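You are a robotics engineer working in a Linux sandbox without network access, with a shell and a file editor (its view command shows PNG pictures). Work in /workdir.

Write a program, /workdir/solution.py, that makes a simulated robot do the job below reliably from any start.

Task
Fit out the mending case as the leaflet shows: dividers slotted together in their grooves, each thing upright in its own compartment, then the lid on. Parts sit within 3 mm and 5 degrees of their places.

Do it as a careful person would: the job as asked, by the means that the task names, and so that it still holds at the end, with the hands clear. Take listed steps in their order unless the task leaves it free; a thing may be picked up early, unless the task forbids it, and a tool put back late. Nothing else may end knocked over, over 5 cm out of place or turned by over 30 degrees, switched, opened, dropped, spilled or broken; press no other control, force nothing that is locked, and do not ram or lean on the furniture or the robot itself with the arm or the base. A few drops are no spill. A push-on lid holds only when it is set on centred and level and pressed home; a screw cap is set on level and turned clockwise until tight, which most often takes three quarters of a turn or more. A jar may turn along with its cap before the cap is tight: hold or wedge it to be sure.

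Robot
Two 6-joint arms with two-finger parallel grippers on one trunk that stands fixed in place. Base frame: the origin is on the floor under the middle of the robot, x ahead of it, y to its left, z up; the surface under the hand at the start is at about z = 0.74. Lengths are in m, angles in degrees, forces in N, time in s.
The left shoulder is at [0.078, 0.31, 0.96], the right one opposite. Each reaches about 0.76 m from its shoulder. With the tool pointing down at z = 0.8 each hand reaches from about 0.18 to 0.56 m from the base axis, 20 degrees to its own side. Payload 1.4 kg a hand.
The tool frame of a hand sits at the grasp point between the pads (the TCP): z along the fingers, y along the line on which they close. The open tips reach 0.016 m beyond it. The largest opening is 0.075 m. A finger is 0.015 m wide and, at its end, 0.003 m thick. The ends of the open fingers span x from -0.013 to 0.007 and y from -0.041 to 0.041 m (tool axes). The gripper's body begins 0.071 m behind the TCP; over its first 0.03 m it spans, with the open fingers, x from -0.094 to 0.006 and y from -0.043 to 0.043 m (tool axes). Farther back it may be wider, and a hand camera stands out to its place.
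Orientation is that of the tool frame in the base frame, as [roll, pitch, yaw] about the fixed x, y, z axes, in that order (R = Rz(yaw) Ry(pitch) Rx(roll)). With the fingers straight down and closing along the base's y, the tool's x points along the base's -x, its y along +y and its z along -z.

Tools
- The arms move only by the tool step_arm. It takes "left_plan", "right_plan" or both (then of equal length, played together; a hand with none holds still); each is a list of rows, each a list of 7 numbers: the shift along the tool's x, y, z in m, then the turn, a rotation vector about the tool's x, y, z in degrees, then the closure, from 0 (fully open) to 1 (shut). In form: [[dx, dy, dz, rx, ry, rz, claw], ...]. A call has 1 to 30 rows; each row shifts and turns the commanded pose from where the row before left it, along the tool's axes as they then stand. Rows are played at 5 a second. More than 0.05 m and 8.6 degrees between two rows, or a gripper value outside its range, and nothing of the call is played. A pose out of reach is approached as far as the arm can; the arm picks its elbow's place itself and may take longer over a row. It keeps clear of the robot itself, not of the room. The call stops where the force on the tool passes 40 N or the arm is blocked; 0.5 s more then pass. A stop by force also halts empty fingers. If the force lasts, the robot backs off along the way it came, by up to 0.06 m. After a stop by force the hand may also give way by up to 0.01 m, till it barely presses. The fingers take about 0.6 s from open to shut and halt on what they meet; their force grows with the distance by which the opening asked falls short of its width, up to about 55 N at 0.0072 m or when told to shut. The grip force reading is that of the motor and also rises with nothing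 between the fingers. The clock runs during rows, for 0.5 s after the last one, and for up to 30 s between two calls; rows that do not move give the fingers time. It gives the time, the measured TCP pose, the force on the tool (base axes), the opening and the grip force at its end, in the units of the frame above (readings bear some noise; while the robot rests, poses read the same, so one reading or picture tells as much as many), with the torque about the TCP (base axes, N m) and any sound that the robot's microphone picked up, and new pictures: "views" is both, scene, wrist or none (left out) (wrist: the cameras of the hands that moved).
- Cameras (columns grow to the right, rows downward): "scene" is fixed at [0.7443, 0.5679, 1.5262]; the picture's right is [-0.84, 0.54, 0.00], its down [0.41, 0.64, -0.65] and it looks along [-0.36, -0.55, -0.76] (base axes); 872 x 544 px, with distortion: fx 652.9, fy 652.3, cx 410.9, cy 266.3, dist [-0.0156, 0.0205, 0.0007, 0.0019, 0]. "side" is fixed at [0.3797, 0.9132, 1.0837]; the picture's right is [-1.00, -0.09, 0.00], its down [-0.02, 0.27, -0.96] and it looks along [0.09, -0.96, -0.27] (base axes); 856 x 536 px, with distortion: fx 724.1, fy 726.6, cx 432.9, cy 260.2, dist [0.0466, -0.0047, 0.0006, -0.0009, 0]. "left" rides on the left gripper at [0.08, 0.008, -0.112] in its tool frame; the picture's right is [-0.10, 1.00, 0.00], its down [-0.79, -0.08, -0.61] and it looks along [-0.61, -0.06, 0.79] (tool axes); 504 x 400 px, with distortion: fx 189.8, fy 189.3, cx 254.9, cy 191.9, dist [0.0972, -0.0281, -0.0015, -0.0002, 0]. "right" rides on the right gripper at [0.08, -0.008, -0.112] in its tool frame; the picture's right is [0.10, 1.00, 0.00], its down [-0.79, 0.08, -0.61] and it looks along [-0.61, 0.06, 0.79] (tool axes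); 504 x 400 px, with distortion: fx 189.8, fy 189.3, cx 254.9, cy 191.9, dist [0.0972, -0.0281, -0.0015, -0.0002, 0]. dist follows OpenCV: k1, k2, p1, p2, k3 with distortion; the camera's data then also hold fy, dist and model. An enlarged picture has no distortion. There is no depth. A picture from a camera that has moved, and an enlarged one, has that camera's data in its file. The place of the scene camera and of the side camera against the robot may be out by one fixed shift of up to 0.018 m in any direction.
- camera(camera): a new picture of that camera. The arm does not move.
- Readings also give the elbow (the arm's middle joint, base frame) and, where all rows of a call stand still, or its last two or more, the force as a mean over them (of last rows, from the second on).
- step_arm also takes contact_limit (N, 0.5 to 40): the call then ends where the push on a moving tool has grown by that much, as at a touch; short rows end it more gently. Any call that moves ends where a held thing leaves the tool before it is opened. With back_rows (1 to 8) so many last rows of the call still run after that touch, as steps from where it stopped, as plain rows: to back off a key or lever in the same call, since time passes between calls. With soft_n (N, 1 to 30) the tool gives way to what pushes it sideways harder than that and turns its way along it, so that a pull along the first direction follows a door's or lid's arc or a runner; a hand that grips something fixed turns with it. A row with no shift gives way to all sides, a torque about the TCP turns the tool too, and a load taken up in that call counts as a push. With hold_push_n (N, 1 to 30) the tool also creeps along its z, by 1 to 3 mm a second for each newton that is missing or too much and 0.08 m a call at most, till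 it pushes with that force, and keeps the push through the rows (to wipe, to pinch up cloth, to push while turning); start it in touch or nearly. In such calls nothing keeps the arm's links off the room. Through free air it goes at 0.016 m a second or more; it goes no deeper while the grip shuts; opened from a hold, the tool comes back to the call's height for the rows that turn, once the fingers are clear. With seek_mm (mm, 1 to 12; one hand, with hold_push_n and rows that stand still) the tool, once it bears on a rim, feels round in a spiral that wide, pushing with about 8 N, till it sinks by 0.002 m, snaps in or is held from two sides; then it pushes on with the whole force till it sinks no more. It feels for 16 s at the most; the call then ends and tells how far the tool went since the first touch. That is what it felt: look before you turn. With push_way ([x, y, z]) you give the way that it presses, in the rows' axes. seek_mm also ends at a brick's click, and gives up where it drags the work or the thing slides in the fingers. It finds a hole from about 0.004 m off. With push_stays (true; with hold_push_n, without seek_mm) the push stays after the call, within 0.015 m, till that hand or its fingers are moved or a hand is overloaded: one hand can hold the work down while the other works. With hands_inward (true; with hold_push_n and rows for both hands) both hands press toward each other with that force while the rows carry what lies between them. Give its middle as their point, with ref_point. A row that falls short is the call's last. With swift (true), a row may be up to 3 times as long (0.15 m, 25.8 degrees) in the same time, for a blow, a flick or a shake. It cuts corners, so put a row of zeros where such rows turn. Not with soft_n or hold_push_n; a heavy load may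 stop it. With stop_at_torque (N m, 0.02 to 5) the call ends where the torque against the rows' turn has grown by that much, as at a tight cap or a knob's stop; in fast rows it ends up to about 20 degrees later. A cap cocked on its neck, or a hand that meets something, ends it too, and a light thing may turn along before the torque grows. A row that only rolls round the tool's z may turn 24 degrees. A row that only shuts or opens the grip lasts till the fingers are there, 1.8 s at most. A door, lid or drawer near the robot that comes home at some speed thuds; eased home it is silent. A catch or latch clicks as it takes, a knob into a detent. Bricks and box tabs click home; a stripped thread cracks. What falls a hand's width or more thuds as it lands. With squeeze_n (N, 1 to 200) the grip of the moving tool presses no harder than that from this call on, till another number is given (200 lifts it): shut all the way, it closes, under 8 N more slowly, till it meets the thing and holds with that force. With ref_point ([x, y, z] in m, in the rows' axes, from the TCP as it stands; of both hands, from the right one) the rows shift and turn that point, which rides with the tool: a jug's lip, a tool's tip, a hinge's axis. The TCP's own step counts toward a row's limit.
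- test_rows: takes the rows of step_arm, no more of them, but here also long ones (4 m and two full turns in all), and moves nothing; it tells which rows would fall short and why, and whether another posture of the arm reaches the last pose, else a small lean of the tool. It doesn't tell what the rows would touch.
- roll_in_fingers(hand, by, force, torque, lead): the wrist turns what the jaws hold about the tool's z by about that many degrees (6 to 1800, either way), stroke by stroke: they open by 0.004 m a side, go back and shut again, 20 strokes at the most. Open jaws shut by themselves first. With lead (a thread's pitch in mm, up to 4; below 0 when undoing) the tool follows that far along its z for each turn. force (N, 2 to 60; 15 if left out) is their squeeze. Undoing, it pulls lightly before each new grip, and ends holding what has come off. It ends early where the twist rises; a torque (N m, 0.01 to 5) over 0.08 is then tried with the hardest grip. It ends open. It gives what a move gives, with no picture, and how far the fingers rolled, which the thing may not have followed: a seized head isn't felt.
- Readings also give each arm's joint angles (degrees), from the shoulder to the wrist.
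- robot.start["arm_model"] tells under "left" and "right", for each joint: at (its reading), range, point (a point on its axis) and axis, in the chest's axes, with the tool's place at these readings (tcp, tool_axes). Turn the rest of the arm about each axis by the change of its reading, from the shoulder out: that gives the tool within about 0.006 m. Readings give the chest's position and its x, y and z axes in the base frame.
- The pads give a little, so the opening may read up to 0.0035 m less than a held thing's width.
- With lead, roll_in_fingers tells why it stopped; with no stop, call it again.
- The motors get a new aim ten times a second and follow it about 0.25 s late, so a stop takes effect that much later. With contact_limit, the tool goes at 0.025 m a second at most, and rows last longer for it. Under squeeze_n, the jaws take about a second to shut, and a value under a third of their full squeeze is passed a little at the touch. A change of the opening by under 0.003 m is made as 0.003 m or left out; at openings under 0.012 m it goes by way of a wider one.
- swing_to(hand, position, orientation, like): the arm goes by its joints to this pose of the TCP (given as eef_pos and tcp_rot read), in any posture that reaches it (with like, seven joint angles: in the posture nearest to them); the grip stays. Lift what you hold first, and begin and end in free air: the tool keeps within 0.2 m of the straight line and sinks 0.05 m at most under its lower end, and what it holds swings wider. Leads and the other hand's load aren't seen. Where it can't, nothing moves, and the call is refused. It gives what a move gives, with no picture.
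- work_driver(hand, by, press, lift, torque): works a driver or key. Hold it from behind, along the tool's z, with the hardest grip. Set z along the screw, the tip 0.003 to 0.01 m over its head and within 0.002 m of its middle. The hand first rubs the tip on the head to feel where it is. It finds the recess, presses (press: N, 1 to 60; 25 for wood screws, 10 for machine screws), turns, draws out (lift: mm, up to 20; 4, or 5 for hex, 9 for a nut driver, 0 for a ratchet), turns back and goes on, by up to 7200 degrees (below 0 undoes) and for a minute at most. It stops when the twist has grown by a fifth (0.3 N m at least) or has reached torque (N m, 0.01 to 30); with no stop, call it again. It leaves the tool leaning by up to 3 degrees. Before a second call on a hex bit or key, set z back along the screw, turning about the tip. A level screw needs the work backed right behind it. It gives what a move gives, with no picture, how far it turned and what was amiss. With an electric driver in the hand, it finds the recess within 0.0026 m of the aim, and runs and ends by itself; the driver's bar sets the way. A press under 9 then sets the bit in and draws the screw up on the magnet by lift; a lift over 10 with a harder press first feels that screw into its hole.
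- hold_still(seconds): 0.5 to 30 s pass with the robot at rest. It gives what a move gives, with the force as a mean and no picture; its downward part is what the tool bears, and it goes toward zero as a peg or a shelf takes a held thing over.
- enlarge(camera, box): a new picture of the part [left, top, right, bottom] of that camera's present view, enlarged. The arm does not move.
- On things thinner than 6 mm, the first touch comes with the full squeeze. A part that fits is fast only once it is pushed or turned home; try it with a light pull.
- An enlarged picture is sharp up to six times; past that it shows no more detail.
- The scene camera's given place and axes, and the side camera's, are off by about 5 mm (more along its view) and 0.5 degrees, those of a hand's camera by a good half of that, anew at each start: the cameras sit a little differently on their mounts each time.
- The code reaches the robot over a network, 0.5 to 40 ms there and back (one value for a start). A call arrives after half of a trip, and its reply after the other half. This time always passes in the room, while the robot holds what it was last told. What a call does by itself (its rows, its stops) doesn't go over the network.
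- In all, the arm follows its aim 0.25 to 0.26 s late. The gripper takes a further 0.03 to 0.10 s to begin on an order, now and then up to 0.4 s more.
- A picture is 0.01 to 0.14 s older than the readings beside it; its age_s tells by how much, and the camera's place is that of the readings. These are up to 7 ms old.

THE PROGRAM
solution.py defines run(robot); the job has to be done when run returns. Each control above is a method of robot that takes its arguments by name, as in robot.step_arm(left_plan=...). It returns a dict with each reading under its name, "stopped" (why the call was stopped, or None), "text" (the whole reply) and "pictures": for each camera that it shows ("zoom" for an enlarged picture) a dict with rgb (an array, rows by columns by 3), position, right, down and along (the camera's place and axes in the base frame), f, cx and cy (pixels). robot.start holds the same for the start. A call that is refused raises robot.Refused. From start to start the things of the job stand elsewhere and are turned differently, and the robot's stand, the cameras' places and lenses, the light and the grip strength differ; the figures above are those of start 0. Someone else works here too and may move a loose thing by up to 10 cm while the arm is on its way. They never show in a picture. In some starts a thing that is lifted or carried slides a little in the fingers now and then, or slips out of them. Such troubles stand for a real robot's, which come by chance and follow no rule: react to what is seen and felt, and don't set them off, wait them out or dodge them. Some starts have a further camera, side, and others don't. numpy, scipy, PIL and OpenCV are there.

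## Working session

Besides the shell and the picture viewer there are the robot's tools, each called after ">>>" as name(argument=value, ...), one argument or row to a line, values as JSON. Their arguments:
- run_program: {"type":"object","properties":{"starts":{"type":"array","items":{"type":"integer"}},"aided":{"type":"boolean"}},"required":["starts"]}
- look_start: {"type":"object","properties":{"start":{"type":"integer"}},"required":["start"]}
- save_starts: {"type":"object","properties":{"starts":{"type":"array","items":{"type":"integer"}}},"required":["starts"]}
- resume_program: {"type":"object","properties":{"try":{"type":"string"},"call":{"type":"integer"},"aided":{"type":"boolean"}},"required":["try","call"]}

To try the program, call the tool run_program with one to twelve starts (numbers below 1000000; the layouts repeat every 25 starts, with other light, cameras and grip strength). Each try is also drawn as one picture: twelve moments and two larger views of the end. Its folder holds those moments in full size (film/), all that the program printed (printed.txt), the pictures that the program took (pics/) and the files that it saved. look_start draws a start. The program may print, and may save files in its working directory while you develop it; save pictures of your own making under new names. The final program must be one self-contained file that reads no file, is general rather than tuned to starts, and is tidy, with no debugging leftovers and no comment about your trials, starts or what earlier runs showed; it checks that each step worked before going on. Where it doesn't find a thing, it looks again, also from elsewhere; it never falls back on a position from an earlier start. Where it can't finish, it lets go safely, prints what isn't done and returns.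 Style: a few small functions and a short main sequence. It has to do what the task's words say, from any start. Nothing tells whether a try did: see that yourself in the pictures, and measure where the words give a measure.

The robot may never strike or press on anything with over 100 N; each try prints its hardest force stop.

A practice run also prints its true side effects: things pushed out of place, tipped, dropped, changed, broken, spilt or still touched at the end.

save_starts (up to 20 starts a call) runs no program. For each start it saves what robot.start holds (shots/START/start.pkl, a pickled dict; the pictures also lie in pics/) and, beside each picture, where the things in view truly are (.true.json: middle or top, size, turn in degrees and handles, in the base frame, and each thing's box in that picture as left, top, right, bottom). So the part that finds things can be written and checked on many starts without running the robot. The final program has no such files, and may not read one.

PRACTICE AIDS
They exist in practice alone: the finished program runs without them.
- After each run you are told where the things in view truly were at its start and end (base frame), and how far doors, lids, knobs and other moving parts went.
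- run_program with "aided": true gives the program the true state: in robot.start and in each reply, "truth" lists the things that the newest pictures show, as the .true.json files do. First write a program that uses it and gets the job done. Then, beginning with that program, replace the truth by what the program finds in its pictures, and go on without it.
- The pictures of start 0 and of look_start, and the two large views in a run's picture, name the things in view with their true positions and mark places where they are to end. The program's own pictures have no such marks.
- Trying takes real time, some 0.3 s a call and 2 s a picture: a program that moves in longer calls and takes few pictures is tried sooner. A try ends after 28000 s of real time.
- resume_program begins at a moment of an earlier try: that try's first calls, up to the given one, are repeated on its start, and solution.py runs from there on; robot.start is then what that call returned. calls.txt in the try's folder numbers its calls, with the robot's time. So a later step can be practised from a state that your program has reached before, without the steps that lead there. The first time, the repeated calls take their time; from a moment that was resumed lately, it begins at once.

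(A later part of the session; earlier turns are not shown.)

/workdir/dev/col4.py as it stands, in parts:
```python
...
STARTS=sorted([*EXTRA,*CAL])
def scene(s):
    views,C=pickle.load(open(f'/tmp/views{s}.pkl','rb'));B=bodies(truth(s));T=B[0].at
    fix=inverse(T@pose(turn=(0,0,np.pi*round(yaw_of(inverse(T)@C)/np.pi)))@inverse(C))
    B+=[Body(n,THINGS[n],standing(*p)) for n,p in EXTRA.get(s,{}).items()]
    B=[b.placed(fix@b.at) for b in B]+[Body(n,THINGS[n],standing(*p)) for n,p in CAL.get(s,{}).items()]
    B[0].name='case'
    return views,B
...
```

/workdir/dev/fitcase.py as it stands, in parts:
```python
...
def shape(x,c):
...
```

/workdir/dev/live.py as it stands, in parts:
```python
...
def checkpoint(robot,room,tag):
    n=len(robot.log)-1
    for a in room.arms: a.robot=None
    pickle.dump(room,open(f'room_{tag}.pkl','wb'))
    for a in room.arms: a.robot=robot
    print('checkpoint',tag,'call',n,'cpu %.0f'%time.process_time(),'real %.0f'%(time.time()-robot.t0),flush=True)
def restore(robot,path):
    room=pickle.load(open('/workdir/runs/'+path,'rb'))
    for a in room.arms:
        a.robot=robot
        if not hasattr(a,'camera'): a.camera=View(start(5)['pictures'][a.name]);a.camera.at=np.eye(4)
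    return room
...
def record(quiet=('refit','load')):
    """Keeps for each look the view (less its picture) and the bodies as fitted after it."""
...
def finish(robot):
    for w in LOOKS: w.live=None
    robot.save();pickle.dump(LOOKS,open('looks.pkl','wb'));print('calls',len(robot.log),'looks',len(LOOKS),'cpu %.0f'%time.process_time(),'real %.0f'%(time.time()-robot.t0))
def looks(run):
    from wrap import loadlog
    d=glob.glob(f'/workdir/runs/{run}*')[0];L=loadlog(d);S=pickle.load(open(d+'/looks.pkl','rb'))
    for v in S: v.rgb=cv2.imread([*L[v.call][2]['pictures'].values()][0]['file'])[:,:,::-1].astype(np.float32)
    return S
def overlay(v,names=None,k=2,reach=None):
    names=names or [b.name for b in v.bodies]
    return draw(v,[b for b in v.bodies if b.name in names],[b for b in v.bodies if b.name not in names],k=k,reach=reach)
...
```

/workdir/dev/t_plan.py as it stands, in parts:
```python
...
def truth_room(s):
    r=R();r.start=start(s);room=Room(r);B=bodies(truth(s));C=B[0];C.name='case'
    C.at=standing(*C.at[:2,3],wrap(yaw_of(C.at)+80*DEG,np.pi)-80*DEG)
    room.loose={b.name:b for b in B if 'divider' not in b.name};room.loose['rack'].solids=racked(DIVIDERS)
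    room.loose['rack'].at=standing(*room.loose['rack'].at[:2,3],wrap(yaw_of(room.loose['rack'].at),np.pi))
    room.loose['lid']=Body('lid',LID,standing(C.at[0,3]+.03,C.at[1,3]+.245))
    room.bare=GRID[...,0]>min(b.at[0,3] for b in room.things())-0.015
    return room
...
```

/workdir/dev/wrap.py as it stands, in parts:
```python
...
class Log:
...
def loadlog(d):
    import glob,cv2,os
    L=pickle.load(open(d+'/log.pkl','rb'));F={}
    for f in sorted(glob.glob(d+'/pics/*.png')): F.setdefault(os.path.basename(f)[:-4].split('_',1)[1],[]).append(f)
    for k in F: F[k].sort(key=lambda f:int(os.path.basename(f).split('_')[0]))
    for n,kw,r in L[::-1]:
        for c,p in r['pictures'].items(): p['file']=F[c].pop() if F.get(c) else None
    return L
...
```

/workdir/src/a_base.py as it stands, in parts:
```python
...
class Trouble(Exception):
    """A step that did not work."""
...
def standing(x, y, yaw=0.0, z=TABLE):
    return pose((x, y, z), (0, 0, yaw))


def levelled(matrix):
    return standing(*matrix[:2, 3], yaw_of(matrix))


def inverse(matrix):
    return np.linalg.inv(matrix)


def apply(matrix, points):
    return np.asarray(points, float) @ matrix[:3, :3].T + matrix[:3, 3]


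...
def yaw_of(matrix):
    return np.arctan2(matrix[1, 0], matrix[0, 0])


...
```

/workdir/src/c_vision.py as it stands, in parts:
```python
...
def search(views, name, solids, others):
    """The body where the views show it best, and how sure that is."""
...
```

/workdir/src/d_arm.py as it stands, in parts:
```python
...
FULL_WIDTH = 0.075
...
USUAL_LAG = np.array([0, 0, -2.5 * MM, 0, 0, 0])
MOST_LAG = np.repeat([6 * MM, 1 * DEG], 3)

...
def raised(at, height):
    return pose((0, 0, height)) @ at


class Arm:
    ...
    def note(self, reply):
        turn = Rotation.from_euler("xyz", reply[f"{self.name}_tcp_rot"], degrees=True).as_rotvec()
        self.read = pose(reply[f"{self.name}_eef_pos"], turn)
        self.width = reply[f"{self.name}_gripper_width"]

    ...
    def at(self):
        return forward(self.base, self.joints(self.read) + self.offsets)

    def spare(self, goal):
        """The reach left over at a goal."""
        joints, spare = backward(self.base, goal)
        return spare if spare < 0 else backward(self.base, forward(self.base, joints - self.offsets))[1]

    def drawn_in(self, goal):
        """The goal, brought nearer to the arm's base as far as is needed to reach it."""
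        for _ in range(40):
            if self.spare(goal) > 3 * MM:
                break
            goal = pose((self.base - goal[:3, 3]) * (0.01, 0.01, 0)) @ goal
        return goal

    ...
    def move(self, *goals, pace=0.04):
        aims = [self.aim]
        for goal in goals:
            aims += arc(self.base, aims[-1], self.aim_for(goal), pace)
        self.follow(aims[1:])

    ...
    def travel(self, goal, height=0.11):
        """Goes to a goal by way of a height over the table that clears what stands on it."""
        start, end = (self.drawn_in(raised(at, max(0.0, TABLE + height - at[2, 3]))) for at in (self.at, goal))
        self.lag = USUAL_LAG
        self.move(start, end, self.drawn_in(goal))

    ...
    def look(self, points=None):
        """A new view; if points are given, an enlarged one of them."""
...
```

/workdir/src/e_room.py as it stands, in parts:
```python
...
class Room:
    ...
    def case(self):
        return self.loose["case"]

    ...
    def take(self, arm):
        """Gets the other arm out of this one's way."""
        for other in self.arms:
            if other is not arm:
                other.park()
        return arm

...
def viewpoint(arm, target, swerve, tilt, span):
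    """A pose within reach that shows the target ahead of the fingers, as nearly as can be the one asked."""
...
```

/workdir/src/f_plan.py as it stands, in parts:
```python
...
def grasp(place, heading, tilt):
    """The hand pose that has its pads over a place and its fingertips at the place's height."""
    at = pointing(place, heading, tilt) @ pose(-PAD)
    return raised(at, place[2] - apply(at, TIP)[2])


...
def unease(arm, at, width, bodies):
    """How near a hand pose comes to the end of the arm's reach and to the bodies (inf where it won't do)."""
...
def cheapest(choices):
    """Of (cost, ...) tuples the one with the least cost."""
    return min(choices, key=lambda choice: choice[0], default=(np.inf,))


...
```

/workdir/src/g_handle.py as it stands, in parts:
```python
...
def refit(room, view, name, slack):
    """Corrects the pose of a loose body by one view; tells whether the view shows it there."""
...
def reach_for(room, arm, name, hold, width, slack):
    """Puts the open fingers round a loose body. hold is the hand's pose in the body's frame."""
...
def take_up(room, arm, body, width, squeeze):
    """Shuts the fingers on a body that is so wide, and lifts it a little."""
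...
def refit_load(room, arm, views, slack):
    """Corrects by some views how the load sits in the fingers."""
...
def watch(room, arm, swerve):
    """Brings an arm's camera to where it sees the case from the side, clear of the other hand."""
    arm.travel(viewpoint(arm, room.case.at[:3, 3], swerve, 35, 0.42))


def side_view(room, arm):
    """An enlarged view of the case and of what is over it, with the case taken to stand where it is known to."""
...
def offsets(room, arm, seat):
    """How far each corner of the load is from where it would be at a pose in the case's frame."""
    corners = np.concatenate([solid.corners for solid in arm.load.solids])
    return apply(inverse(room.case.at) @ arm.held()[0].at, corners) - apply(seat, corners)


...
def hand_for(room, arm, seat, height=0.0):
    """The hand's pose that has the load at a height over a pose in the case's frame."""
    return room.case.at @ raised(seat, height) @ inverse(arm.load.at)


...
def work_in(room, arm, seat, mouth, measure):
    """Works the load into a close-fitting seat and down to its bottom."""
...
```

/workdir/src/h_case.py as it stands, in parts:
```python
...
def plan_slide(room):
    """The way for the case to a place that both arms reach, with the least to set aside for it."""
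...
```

View /workdir/view/m.png

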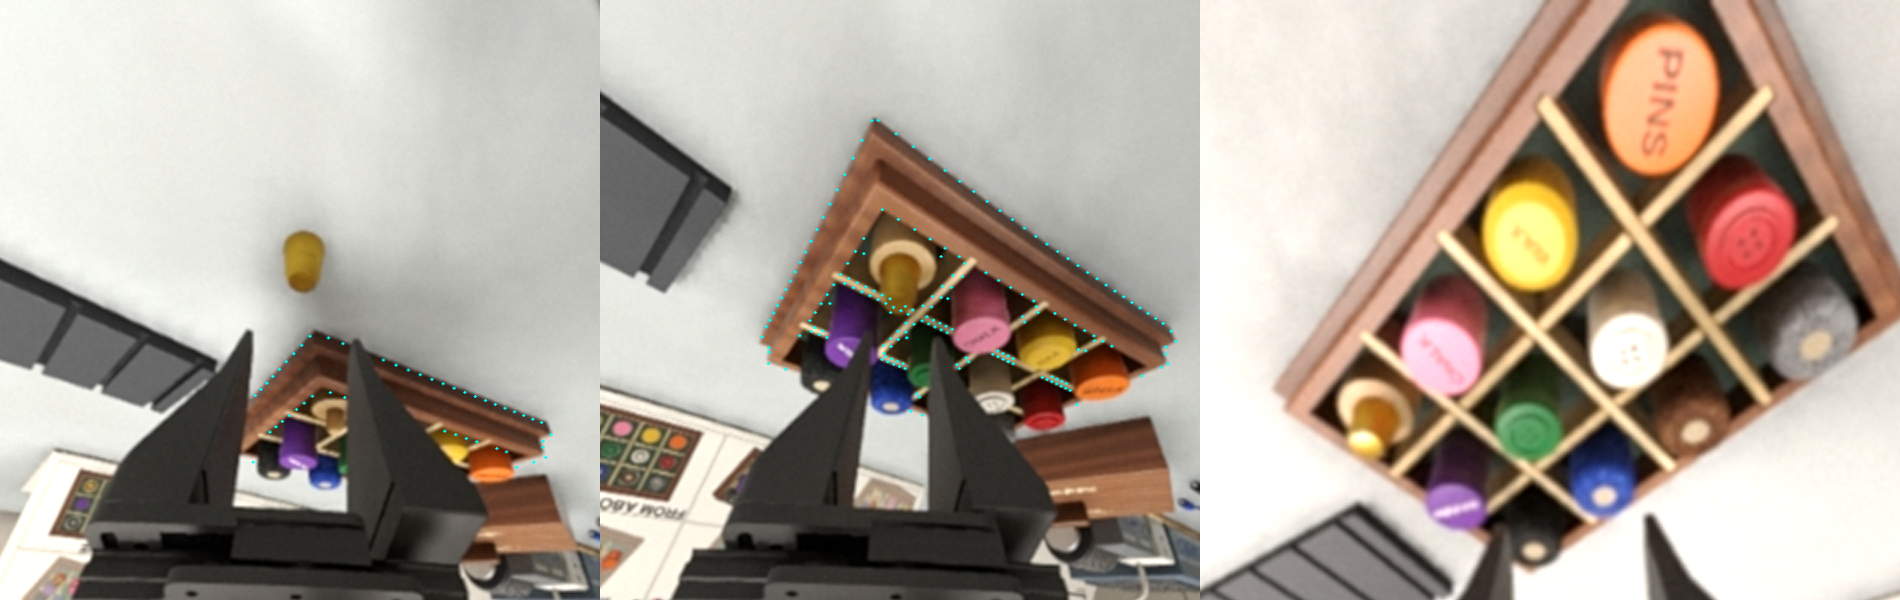

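```bash
cd /workdir; cat >> src/i_jobs.py <<'EOF'


HELD_LID_SLACK = (4, 4, 4, 2, 2, 2)


def plan_lid(room):
    """The easiest hold on the lid's handle, the handle's width there, and the lid's seat."""
    arm, lid, ways = room.left, levelled(room.loose["lid"].at), []
    for quarter, half, tilt in itertools.product(range(4), range(2), range(10, 46, 5)):
        hold = grasp(np.array([0, 0, 0.054]), quarter * np.pi / 2, tilt * DEG)
        width, seat = (0.014, 0.06)[quarter % 2], standing(0, 0, half * np.pi, LEDGE)
        ends = lid @ hold, room.case.at @ seat @ hold, room.case.at @ raised(seat, 0.04) @ hold
        cost = sum(unease(arm, at, width, []) for at in ends) + (tilt - 20) ** 2 / 600 + quarter % 2 * 0.5
        ways.append((cost + yaw_of(inverse(lid) @ room.case.at @ seat) ** 2, hold, width, seat))
    if cheapest(ways)[0] == np.inf:
        raise Trouble("the lid is out of reach")
    return cheapest(ways)[1:]


def lid_misfit(room, seat):
    refit_load(room, room.left, [side_view(room, room.right)], HELD_LID_SLACK)
    return offsets(room, room.left, seat)


def carry_lid(room):
    arm = room.left
    hold, width, seat = plan_lid(room)
    note("lid", width, np.arccos(-hold[2, 2]) / DEG, yaw_of(inverse(room.loose["lid"].at) @ room.case.at @ seat) / DEG)
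    reach_for(room, arm, "lid", hold, min(width + 2 * OPEN_GAP, FULL_WIDTH), CASE_SLACK)
    take_up(room, arm, room.loose["lid"], width, 200)
    arm.move(arm.drawn_in(raised(arm.at, 0.03)), pace=0.008)
    arm.travel(hand_for(room, arm, seat, 0.06), 0.15)
    watch(room, room.right, 0)
    lid_misfit(room, seat)
    return seat
EOF
sed -i 's/MOST_LAG = np.repeat(\[6 \* MM, 1 \* DEG\], 3)/MOST_LAG = np.array([6 * MM, 6 * MM, 15 * MM, 2 * DEG, 2 * DEG, DEG])/' src/d_arm.py
dev/py - <<'EOF'
from t_plan import *
from col4 import scene,STARTS
for s in STARTS:
    views,TB=scene(s);room=truth_room(s);lid,q=search(views,'lid',LID,TB[:1]);room.loose['lid']=lid
    way,_=plan_slide(room)
    if way: room.case.at=way[-1]
    try:
        hold,w,seat=plan_lid(room);a=room.left
        print(s,lid.at[:2,3],'yaw %.0f'%(yaw_of(lid.at)/DEG),'case',room.case.at[:2,3],'%.0f'%(yaw_of(room.case.at)/DEG),'w',w,'tilt %.0f'%(np.arccos(-hold[2,2])/DEG),'turn %.0f'%(yaw_of(inverse(lid.at)@room.case.at@seat)/DEG),'spare %.0f %.0f'%(a.spare(lid.at@hold)/MM,a.spare(room.case.at@seat@hold)/MM))
    except Trouble as e: print(s,lid.at[:2,3],yaw_of(lid.at)/DEG,e)
EOF
cat > solution.py <<'EOF'
import sys
sys.path.insert(0,'/workdir/dev')
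from live import *
import lib
def run(robot):
    robot=Log(robot);record(('refit','miss'))
    try:
        room=restore(robot,'027_start5/room_thing12.pkl');C=room.case.at
        for arm,sw,tilt,span in[(room.right,0,0,.2),(room.right,0,40,.25),(room.left,0,0,.2),(room.left,30,40,.25)]:
            room.take(arm).travel(viewpoint(arm,C[:3,3],sw,tilt,span))
            for x in(-.048,.048):
                v=arm.look(apply(C,list(itertools.product((x-.06,x+.06),(-.075,.075),(0,.05)))));lib.refit(room,v,'case',CASE_SLACK)
        seat=carry_lid(room);arm=room.left;checkpoint(robot,room,'lid')
        def measure(s):
            m=lid_misfit(room,s)/MM;print('  miss',m.mean(0).round(1),m.min(0).round(1),m.max(0).round(1));return m*MM
        work_in(room,arm,seat,RIM-LEDGE,measure)
    except Trouble as e: print('TROUBLE',e)
    finally: finish(robot)
EOF
```

```text
0 [0.56 0.34] yaw -2 case [0.48 0.07] -91 w 0.014 tilt 20 turn -89 spare 71 63
1 [0.53 0.31] yaw -12 case [0.49 0.07] -87 w 0.014 tilt 20 turn -75 spare 99 61
2 [0.63 0.43] yaw -15 case [0.39 0.11] -87 w 0.014 tilt 35 turn -72 spare 37 93
4 [0.55 0.41] yaw 4 case [0.38 0.11] 0 w 0.014 tilt 20 turn -4 spare 67 94
10 [0.62 0.43] yaw -90 case [0.47 0.11] -90 w 0.06 tilt 30 turn 0 spare 42 112
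12 [0.56 0.33] yaw -2 case [0.47 0.07] -92 w 0.014 tilt 20 turn -90 spare 70 73
14 [0.63 0.42] yaw -11 case [ 0.46 -0.  ] -110 w 0.014 tilt 35 turn -99 spare 43 50
17 [0.58 0.25] yaw -10 case [0.51 0.03] -89 w 0.014 tilt 30 turn -79 spare 95 41
19 [0.67 0.28] yaw -6 case [ 0.49 -0.06] -87 w 0.014 tilt 35 turn -81 spare 29 44
21 [0.57 0.29] yaw -10 case [0.46 0.06] -8 w 0.014 tilt 20 turn 2 spare 64 99
```

>>> resume_program(
  try="027_start5",
  call=496,
  aided=true,
)

```text
start 5: the program ran to its end; ended at 967 s after 40 calls; force stops 0; side effects: mc lid is still touched; picture: runs/028_start5/film.png
truly, at the start (base frame, m): mending case middle [0.574, 0.069, 0.754], turned -81.0 degrees; long divider middle [0.525, -0.12, 0.757], turned 178.0 degrees; long divider middle [0.523, -0.19, 0.757], turned 178.0 degrees; short divider middle [0.527, -0.085, 0.757], turned 178.0 degrees; short divider middle [0.524, -0.155, 0.757], turned 178.0 degrees; short divider middle [0.522, -0.225, 0.757], turned 178.0 degrees; grey darning wool middle [0.4, 0.139, 0.761], turned -26.0 degrees; brown darning wool middle [0.397, 0.321, 0.761], turned 147.0 degrees; blue darning wool middle [0.381, -0.198, 0.761], turned -95.0 degrees; black darning wool middle [0.345, -0.127, 0.761], turned 42.0 degrees; red button tube middle [0.338, 0.173, 0.762], turned 1.0 degrees; white button tube middle [0.334, 0.371, 0.762], turned 14.0 degrees; green button tube middle [0.607, -0.297, 0.762], turned 166.0 degrees; purple needle case middle [0.318, -0.029, 0.763], turned 86.0 degrees; orange pin pot middle [0.382, 0.251, 0.758], turned -36.0 degrees; yellow beeswax block middle [0.304, 0.233, 0.757], turned -147.0 degrees
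truly, at the end (base frame, m): mending case middle [0.479, 0.072, 0.754], turned -81.0 degrees; long divider middle [0.501, 0.076, 0.757], turned -81.0 degrees; long divider middle [0.458, 0.069, 0.757], turned -81.0 degrees; short divider middle [0.479, 0.072, 0.757], turned -171.0 degrees; short divider middle [0.472, 0.12, 0.757], turned -171.0 degrees; short divider middle [0.487, 0.025, 0.757], turned -171.0 degrees; grey darning wool middle [0.511, 0.152, 0.767], turned -18.0 degrees; brown darning wool middle [0.519, 0.103, 0.767], turned 107.0 degrees; blue darning wool middle [0.526, 0.056, 0.767], turned -63.0 degrees; black darning wool middle [0.536, 0.01, 0.767], turned 44.0 degrees; red button tube middle [0.466, 0.144, 0.768], turned 4.0 degrees; white button tube middle [0.475, 0.097, 0.768], turned -17.0 degrees; green button tube middle [0.482, 0.048, 0.768], turned -166.0 degrees; purple needle case middle [0.492, 0.0, 0.769], turned 74.0 degrees; orange pin pot middle [0.423, 0.137, 0.764], turned -41.0 degrees; yellow beeswax block middle [0.43, 0.087, 0.763], turned -166.0 degrees
lid 0.01 20.00 -64.05
grip lid 15.80
side [-1.   2.4 -2.2] [-0.672  0.236  0.034] 0.70
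load lid [-2.3  2.   2.2] [1.6 0.3 0.4] 0.77
checkpoint lid call 26 cpu 4 real 38
side [-1.3  1.9 -1.4] [-0.656  0.242 -0.014] 0.99
load lid [ 0.411  0.589 -0.502] [-0.341 -0.28  -0.232] 0.82
  miss [-0.3  0.7 19.6] [-0.7  0.  19. ] [ 0.1  1.3 20.3]
side [-1.3  1.8 -1.3] [-0.671  0.225 -0.024] 1.00
load lid [-0.675  0.621  0.226] [-0.018  0.041  0.044] 0.83
  miss [-1.1  0.1 20.1] [-1.5 -0.5 19.7] [-0.8  0.5 20.6]
side [-1.2  1.7 -1.2] [-0.668  0.237 -0.041] 0.99
load lid [ 0.369 -0.335 -0.404] [0.032 0.018 0.095] 0.82
  miss [ 0.6 -0.1 20.6] [ 0.6 -0.2 20.5] [ 0.6 -0.1 20.7]
landed [-0.1 -0.1  8.3]
side [-1.3  1.2 -0.2] [-0.222  0.062 -0.185] 0.95
load lid [-0.461  0.521 -0.513] [-0.313  0.03  -0.154] 0.78
  miss [ 0.   0.9 -0.1] [-0.2  0.6 -0.9] [0.1 1.1 0.7]
calls 41 looks 15 cpu 5 real 66
```

```bash
cd /workdir; dev/py - <<'EOF'
from live import *
from wrap import loadlog
S=looks('028')
im=[cv2.resize(overlay(S[i],['case','lid'],2),None,fx=.9,fy=.9) for i in (8,11,13,14)]
h=max(i.shape[0] for i in im);w=max(i.shape[1] for i in im)
im=[cv2.copyMakeBorder(i,0,h-i.shape[0],0,w-i.shape[1],0) for i in im]
cv2.imwrite('view/m.png',np.vstack([np.hstack(im[:2]),np.hstack(im[2:])]))
for n,k,r in loadlog('runs/028_start5')[-6:]:
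    if n=='step_arm': print([l for l in r['text'].split('\n') if not l.startswith(('right','chest'))])
EOF
```

```text
['t: 961.0', 'left_eef_pos: [0.4789, 0.0674, 0.8427]', 'left_tcp_rot: [177.9, 21.4, 95.8]', 'left_ft_force: [-1.4, 0.8, -2.5]', 'left_wrist_torque: [-0.03, -0.03, 0.01]', 'left_gripper_width: 0.0158', 'left_grasp_force: 49.4', 'left_joint angles: [27.5, 43.5, 0.0, 75.4, 47.2, 73.5, -54.3]', 'left_elbow: [0.2388, 0.2069, 1.151]', "left joints allow a turn about the tool's z of: [60.0, -180.0]"]
['t: 963.7', 'left_eef_pos: [0.4803, 0.0674, 0.8446]', 'left_tcp_rot: [177.7, 21.5, 95.8]', 'left_ft_force: [0.5, -0.3, -1.4]', 'left_wrist_torque: [0.05, 0.0, -0.04]', 'left_gripper_width: 0.0158', 'left_grasp_force: 49.8', 'left_joint angles: [27.4, 43.4, 0.0, 75.2, 47.2, 73.5, -54.2]', 'left_elbow: [0.2389, 0.2072, 1.152]', "left joints allow a turn about the tool's z of: [60.0, -180.0]"]
['t: 965.7', 'left_eef_pos: [0.4803, 0.068, 0.8323]', 'left_tcp_rot: [177.7, 21.4, 95.9]', 'left_ft_force: [-6.4, 3.4, -1.7]', 'left_wrist_torque: [-0.03, 0.0, 0.04]', 'left_gripper_width: 0.0158', 'left_grasp_force: 50.4', 'left_joint angles: [27.4, 44.3, 0.0, 76.5, 45.1, 73.6, -54.2]', 'left_elbow: [0.2408, 0.2061, 1.149]', "left joints allow a turn about the tool's z of: [60.0, -180.0]"]
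['t: 967.3', 'left_eef_pos: [0.4807, 0.0675, 0.8244]', 'left_tcp_rot: [177.7, 21.4, 95.9]', 'left_ft_force: [-3.3, 1.2, 2.3]', 'left_wrist_torque: [-0.13, -0.19, 0.02]', 'left_gripper_width: 0.0158', 'left_grasp_force: 50.3', 'left_joint angles: [27.4, 45.0, 0.0, 77.2, 43.7, 73.6, -54.2]', 'left_elbow: [0.243, 0.205, 1.147]', "left joints allow a turn about the tool's z of: [60.0, -180.0]"]
```

View /workdir/view/m.png

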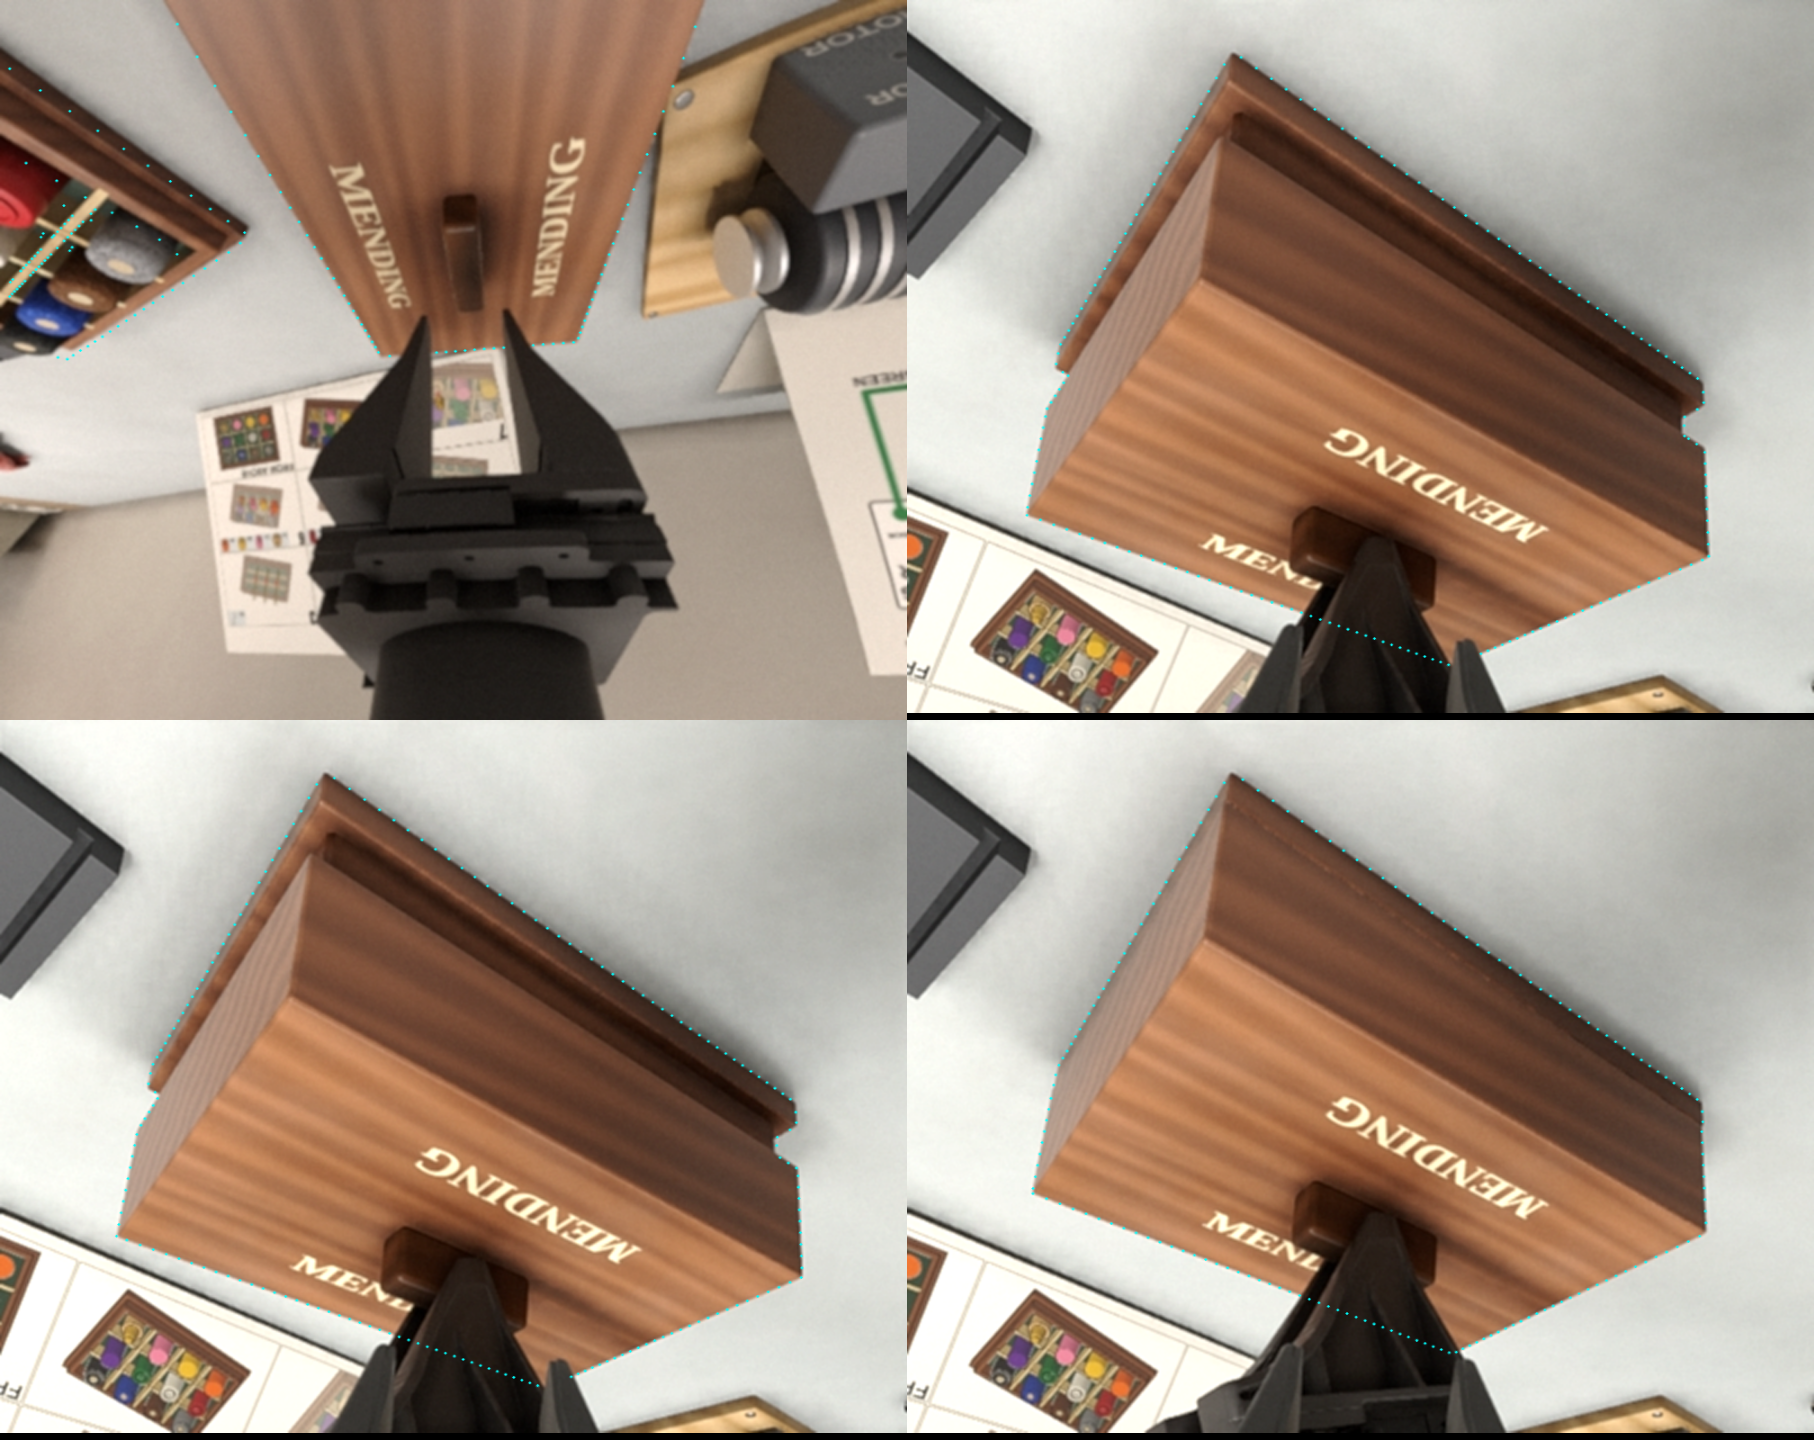

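```bash
cd /workdir; wc -l src/*.py dev/*.py solution.py; cat src/a_base.py src/b_shapes.py
```

```text
    72 src/a_base.py
   128 src/b_shapes.py
   343 src/c_vision.py
   188 src/d_arm.py
   154 src/e_room.py
    58 src/f_plan.py
   192 src/g_handle.py
   142 src/h_case.py
   106 src/i_jobs.py
    26 dev/col1.py
    55 dev/col2.py
    28 dev/col3.py
    43 dev/col4.py
    26 dev/col5.py
    28 dev/common.py
    24 dev/err1.py
    21 dev/err2.py
    43 dev/err3.py
    20 dev/err4.py
    25 dev/err5.py
    41 dev/exp0.py
    25 dev/fitcase.py
     4 dev/fitcase2.py
    60 dev/geo.py
    30 dev/kin.py
    17 dev/lagan.py
    35 dev/lib.py
    73 dev/live.py
     7 dev/mkviews.py
    16 dev/mont.py
    20 dev/rect.py
    28 dev/rep.py
     5 dev/show.py
    17 dev/sol_div.py
    29 dev/t_all.py
    24 dev/t_cal.py
     9 dev/t_find.py
    22 dev/t_plan.py
    11 dev/t_survey.py
    12 dev/top.py
    45 dev/wrap.py
    18 solution.py
  2270 total
"""Fits out the mending case: dividers, twelve things, the thimble and the lid."""
import functools
import itertools

import cv2
import numpy as np
from scipy.optimize import least_squares
from scipy.spatial import ConvexHull, cKDTree
from scipy.spatial.transform import Rotation

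MM = 0.001
DEG = np.pi / 180
TABLE = 0.74


class Trouble(Exception):
    """A step that did not work."""


# ---------------------------------------------------------------- poses (4 x 4 matrices)

def pose(place=(0, 0, 0), turn=(0, 0, 0)):
    matrix = np.eye(4)
    matrix[:3, :3] = cv2.Rodrigues(np.array(turn, float))[0]
    matrix[:3, 3] = place
    return matrix


def standing(x, y, yaw=0.0, z=TABLE):
    return pose((x, y, z), (0, 0, yaw))


def levelled(matrix):
    return standing(*matrix[:2, 3], yaw_of(matrix))


def inverse(matrix):
    return np.linalg.inv(matrix)


def apply(matrix, points):
    return np.asarray(points, float) @ matrix[:3, :3].T + matrix[:3, 3]


def turn_of(matrix):
    return Rotation.from_matrix(matrix[:3, :3]).as_rotvec()


def yaw_of(matrix):
    return np.arctan2(matrix[1, 0], matrix[0, 0])


def wrap(angle, period=2 * np.pi):
    return (angle + period / 2) % period - period / 2


def norm(vectors):
    return np.linalg.norm(vectors, axis=-1)


def gap_to(goal, at):
    """The shift and the turn on the spot, in the room's axes, that take a pose to a goal."""
    return np.append((goal - at)[:3, 3], turn_of(goal @ inverse(at)))


def shifted(at, gap):
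    return pose(at[:3, 3] + gap[:3], gap[3:]) @ pose(-at[:3, 3]) @ at


def distance(one, other):
    """How far two poses are apart; a degree counts as a millimetre."""
    return norm(gap_to(one, other) * np.repeat([1, MM / DEG], 3))


# ---------------------------------------------------------------- shapes (given in mm)

class Solid:
    """A convex piece of one paint."""

    def __init__(self, corners, paint):
        self.paint = paint
        self.corners = np.array(corners, float) * MM
        hull = ConvexHull(self.corners)
        self.planes = np.unique(hull.equations.round(6), axis=0)
        self.middle = self.corners.mean(0)
        self.radius = norm(self.corners - self.middle).max()
        self.top = self.corners[:, 2].max()
        edges = [(np.delete(hull.simplices[i], k), hull.equations[[i, j]])
                 for i, near in enumerate(hull.neighbors) for k, j in enumerate(near)
                 if j > i and hull.equations[i, :3] @ hull.equations[j, :3] < 0.9999]
        self.edges = np.array([self.corners[ends] for ends, _ in edges])
        self.sides = np.array([sides for _, sides in edges])

    def moved(self, at):
        return Solid(apply(at, self.corners) / MM, self.paint)

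    def entry(self, eye, rays):
        """How far each ray runs till it enters the piece (inf where it misses)."""
        far = np.full(len(rays), np.inf)
        near = norm(np.cross(rays, self.middle - eye)) < self.radius
        slope = rays[near] @ self.planes[:, :3].T
        cut = -(self.planes[:, :3] @ eye + self.planes[:, 3]) / np.where(slope == 0, 1e-12, slope)
        enter = np.where(slope < 0, cut, 0).max(1)
        leave = np.where(slope >= 0, cut, np.inf).min(1)
        far[near] = np.where(enter < leave, enter, np.inf)
        return far

    def rim(self, eye, spacing):
        """Points along the outline as seen from the eye, and the outline's direction there."""
        facing = self.sides @ np.append(eye, 1) > 0
        start, end = self.edges[facing[:, 0] != facing[:, 1]].transpose(1, 0, 2)
        way = (end - start) / norm(end - start)[:, None]
        shares = np.maximum(norm(end - start) / spacing, len(way) < 9)  # each edge of a block gets a point
        edge, part = np.divmod(np.interp(np.arange(0.5, shares.sum()), np.append(0, shares.cumsum()), range(len(way) + 1)), 1)
        edge = edge.astype(int)
        return start[edge] + (end - start)[edge] * part[:, None], way[edge]


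def block(xs, ys, zs, paint):
    return Solid(list(itertools.product(xs, ys, zs)), paint)


def turned(profile, paint):
    """A piece of revolution from (radius, height) pairs."""
    angles = np.arange(28) * 2 * np.pi / 28
    return Solid([(r * np.cos(a), r * np.sin(a), z) for r, z in profile for a in angles], paint)


def frame(half_x, half_y, profile, paint):
    """Four mitred bars round a rectangle, from (outward offset, height) pairs."""
    bars = []
    for sign in (1, -1):
        for ends in ([(sign, 1), (sign, -1)], [(1, sign), (-1, sign)]):
            bars.append(Solid([(i * (half_x + d), j * (half_y + d), z)
                               for i, j in ends for d, z in profile], paint))
    return bars


class Body:
    """A rigid thing: its pieces and its pose."""

    def __init__(self, name, solids, at=None):
        self.name, self.solids, self.at = name, solids, at

    def placed(self, at):
        return Body(self.name, self.solids, at)


def tube(radius, height, paint):
    """A tube whose cap stands a little proud."""
    return [turned([(radius - 0.5, 0), (radius, height - 11), (radius, height - 1), (radius - 1, height)], paint)]


def ball_of_wool(paint):
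    return [turned([(12.4, 0), (13.6, 2), (14.5, 11), (14.5, 31), (13.6, 39), (11, 42)], paint),
            turned([(5, 42), (5, 42.1)], "core")]


def divider(half, notches=()):
    """A divider with its origin in the middle of its lower edge, cut where it is notched from above."""
    cuts = [-half, *(x + side for x in notches for side in (-2.4, 2.4)), half]
    tall = [block(ends, (-2, 2), heights, paint) for ends in zip(cuts[::2], cuts[1::2])
            for heights, paint in (((0, 21.9), "ply"), ((21.9, 22), "lit ply"))]
    return tall + [block((x - 2.4, x + 2.4), (-2, 2), (0, 11), "ply") for x in notches]


@functools.lru_cache(None)
def gripper(width):
    """The hand in the tool's frame at an opening in mm: the fingers from their tips back, then the rest."""
    cuts = [(16, -5, 2.56, 0), (-11, -28.9, 7.4, 0.8), (-48, -67.4, 22.9, 4.6), (-53, -94, 24, 5), (-66, -94, 24, 5)]
    fingers = [Solid([(x, side * (width / 2 + y), z) for z, back, thick, inner in pair
                      for x, y in ((6.5, inner / 4), (6.5, thick), (back, inner + 2), (back, inner))], "hand")
               for pair in zip(cuts, cuts[1:]) for side in (1, -1)]
    return fingers + [block((-94, 8), (-46, 46), (-98, -62), "hand"), block((-76, -14), (-30, 30), (-200, -98), "hand")]


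FLOOR, RIM, LEDGE = 6 * MM, 28 * MM, 11.4 * MM
CASE = (frame(94, 64, [(0, 0), (0, 28), (6.6, 28), (8, 26.4), (8, 0)], "case")
        + frame(94, 64, [(8, 0), (8, 11.4), (13.7, 11.4), (13.7, 0)], "case")
        + [block((-94, 94), (-64, 64), (0, 6), "felt")])
LID = [block((-107.7, 107.7), (-77.7, 77.7), (0, 48.6), "case"), block((-30, 30), (-7, 7), (48.6, 70.6), "case")]
RACK = [block((-40, 40), (-81, 81), (0, 11), "rack")]
LONG, SHORT = divider(96.5, (-48, 0, 48)), divider(66.5)

# The things in the leaflet's order: back row, middle row, front row, each from left to right.
THINGS = {
    "grey wool": ball_of_wool("grey"),
    "brown wool": ball_of_wool("brown"),
    "blue wool": ball_of_wool("blue"),
    "black wool": ball_of_wool("black"),
    "red button tube": tube(13.5, 42.3, "red"),
    "white button tube": tube(13.5, 42.3, "white"),
    "green button tube": tube(13.5, 42.3, "green"),
    "needle case": tube(13.5, 46, "purple"),
    "pin pot": tube(15, 37, "orange"),
    "wax": [turned([(15, 0), (15, 31.5), (11, 35)], "yellow")],
    "chalk": tube(14, 40, "pink"),
    "stand": [turned([(15, 0), (15, 23), (14, 24)], "wood"), turned([(5.75, 24), (5.75, 36), (3.6, 39)], "wood")],
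    "thimble": [turned([(9.8, 0), (8.8, 9.7)], "gold"), turned([(8.8, 9.7), (8, 17.5), (6, 21)], "gold")],
}
```

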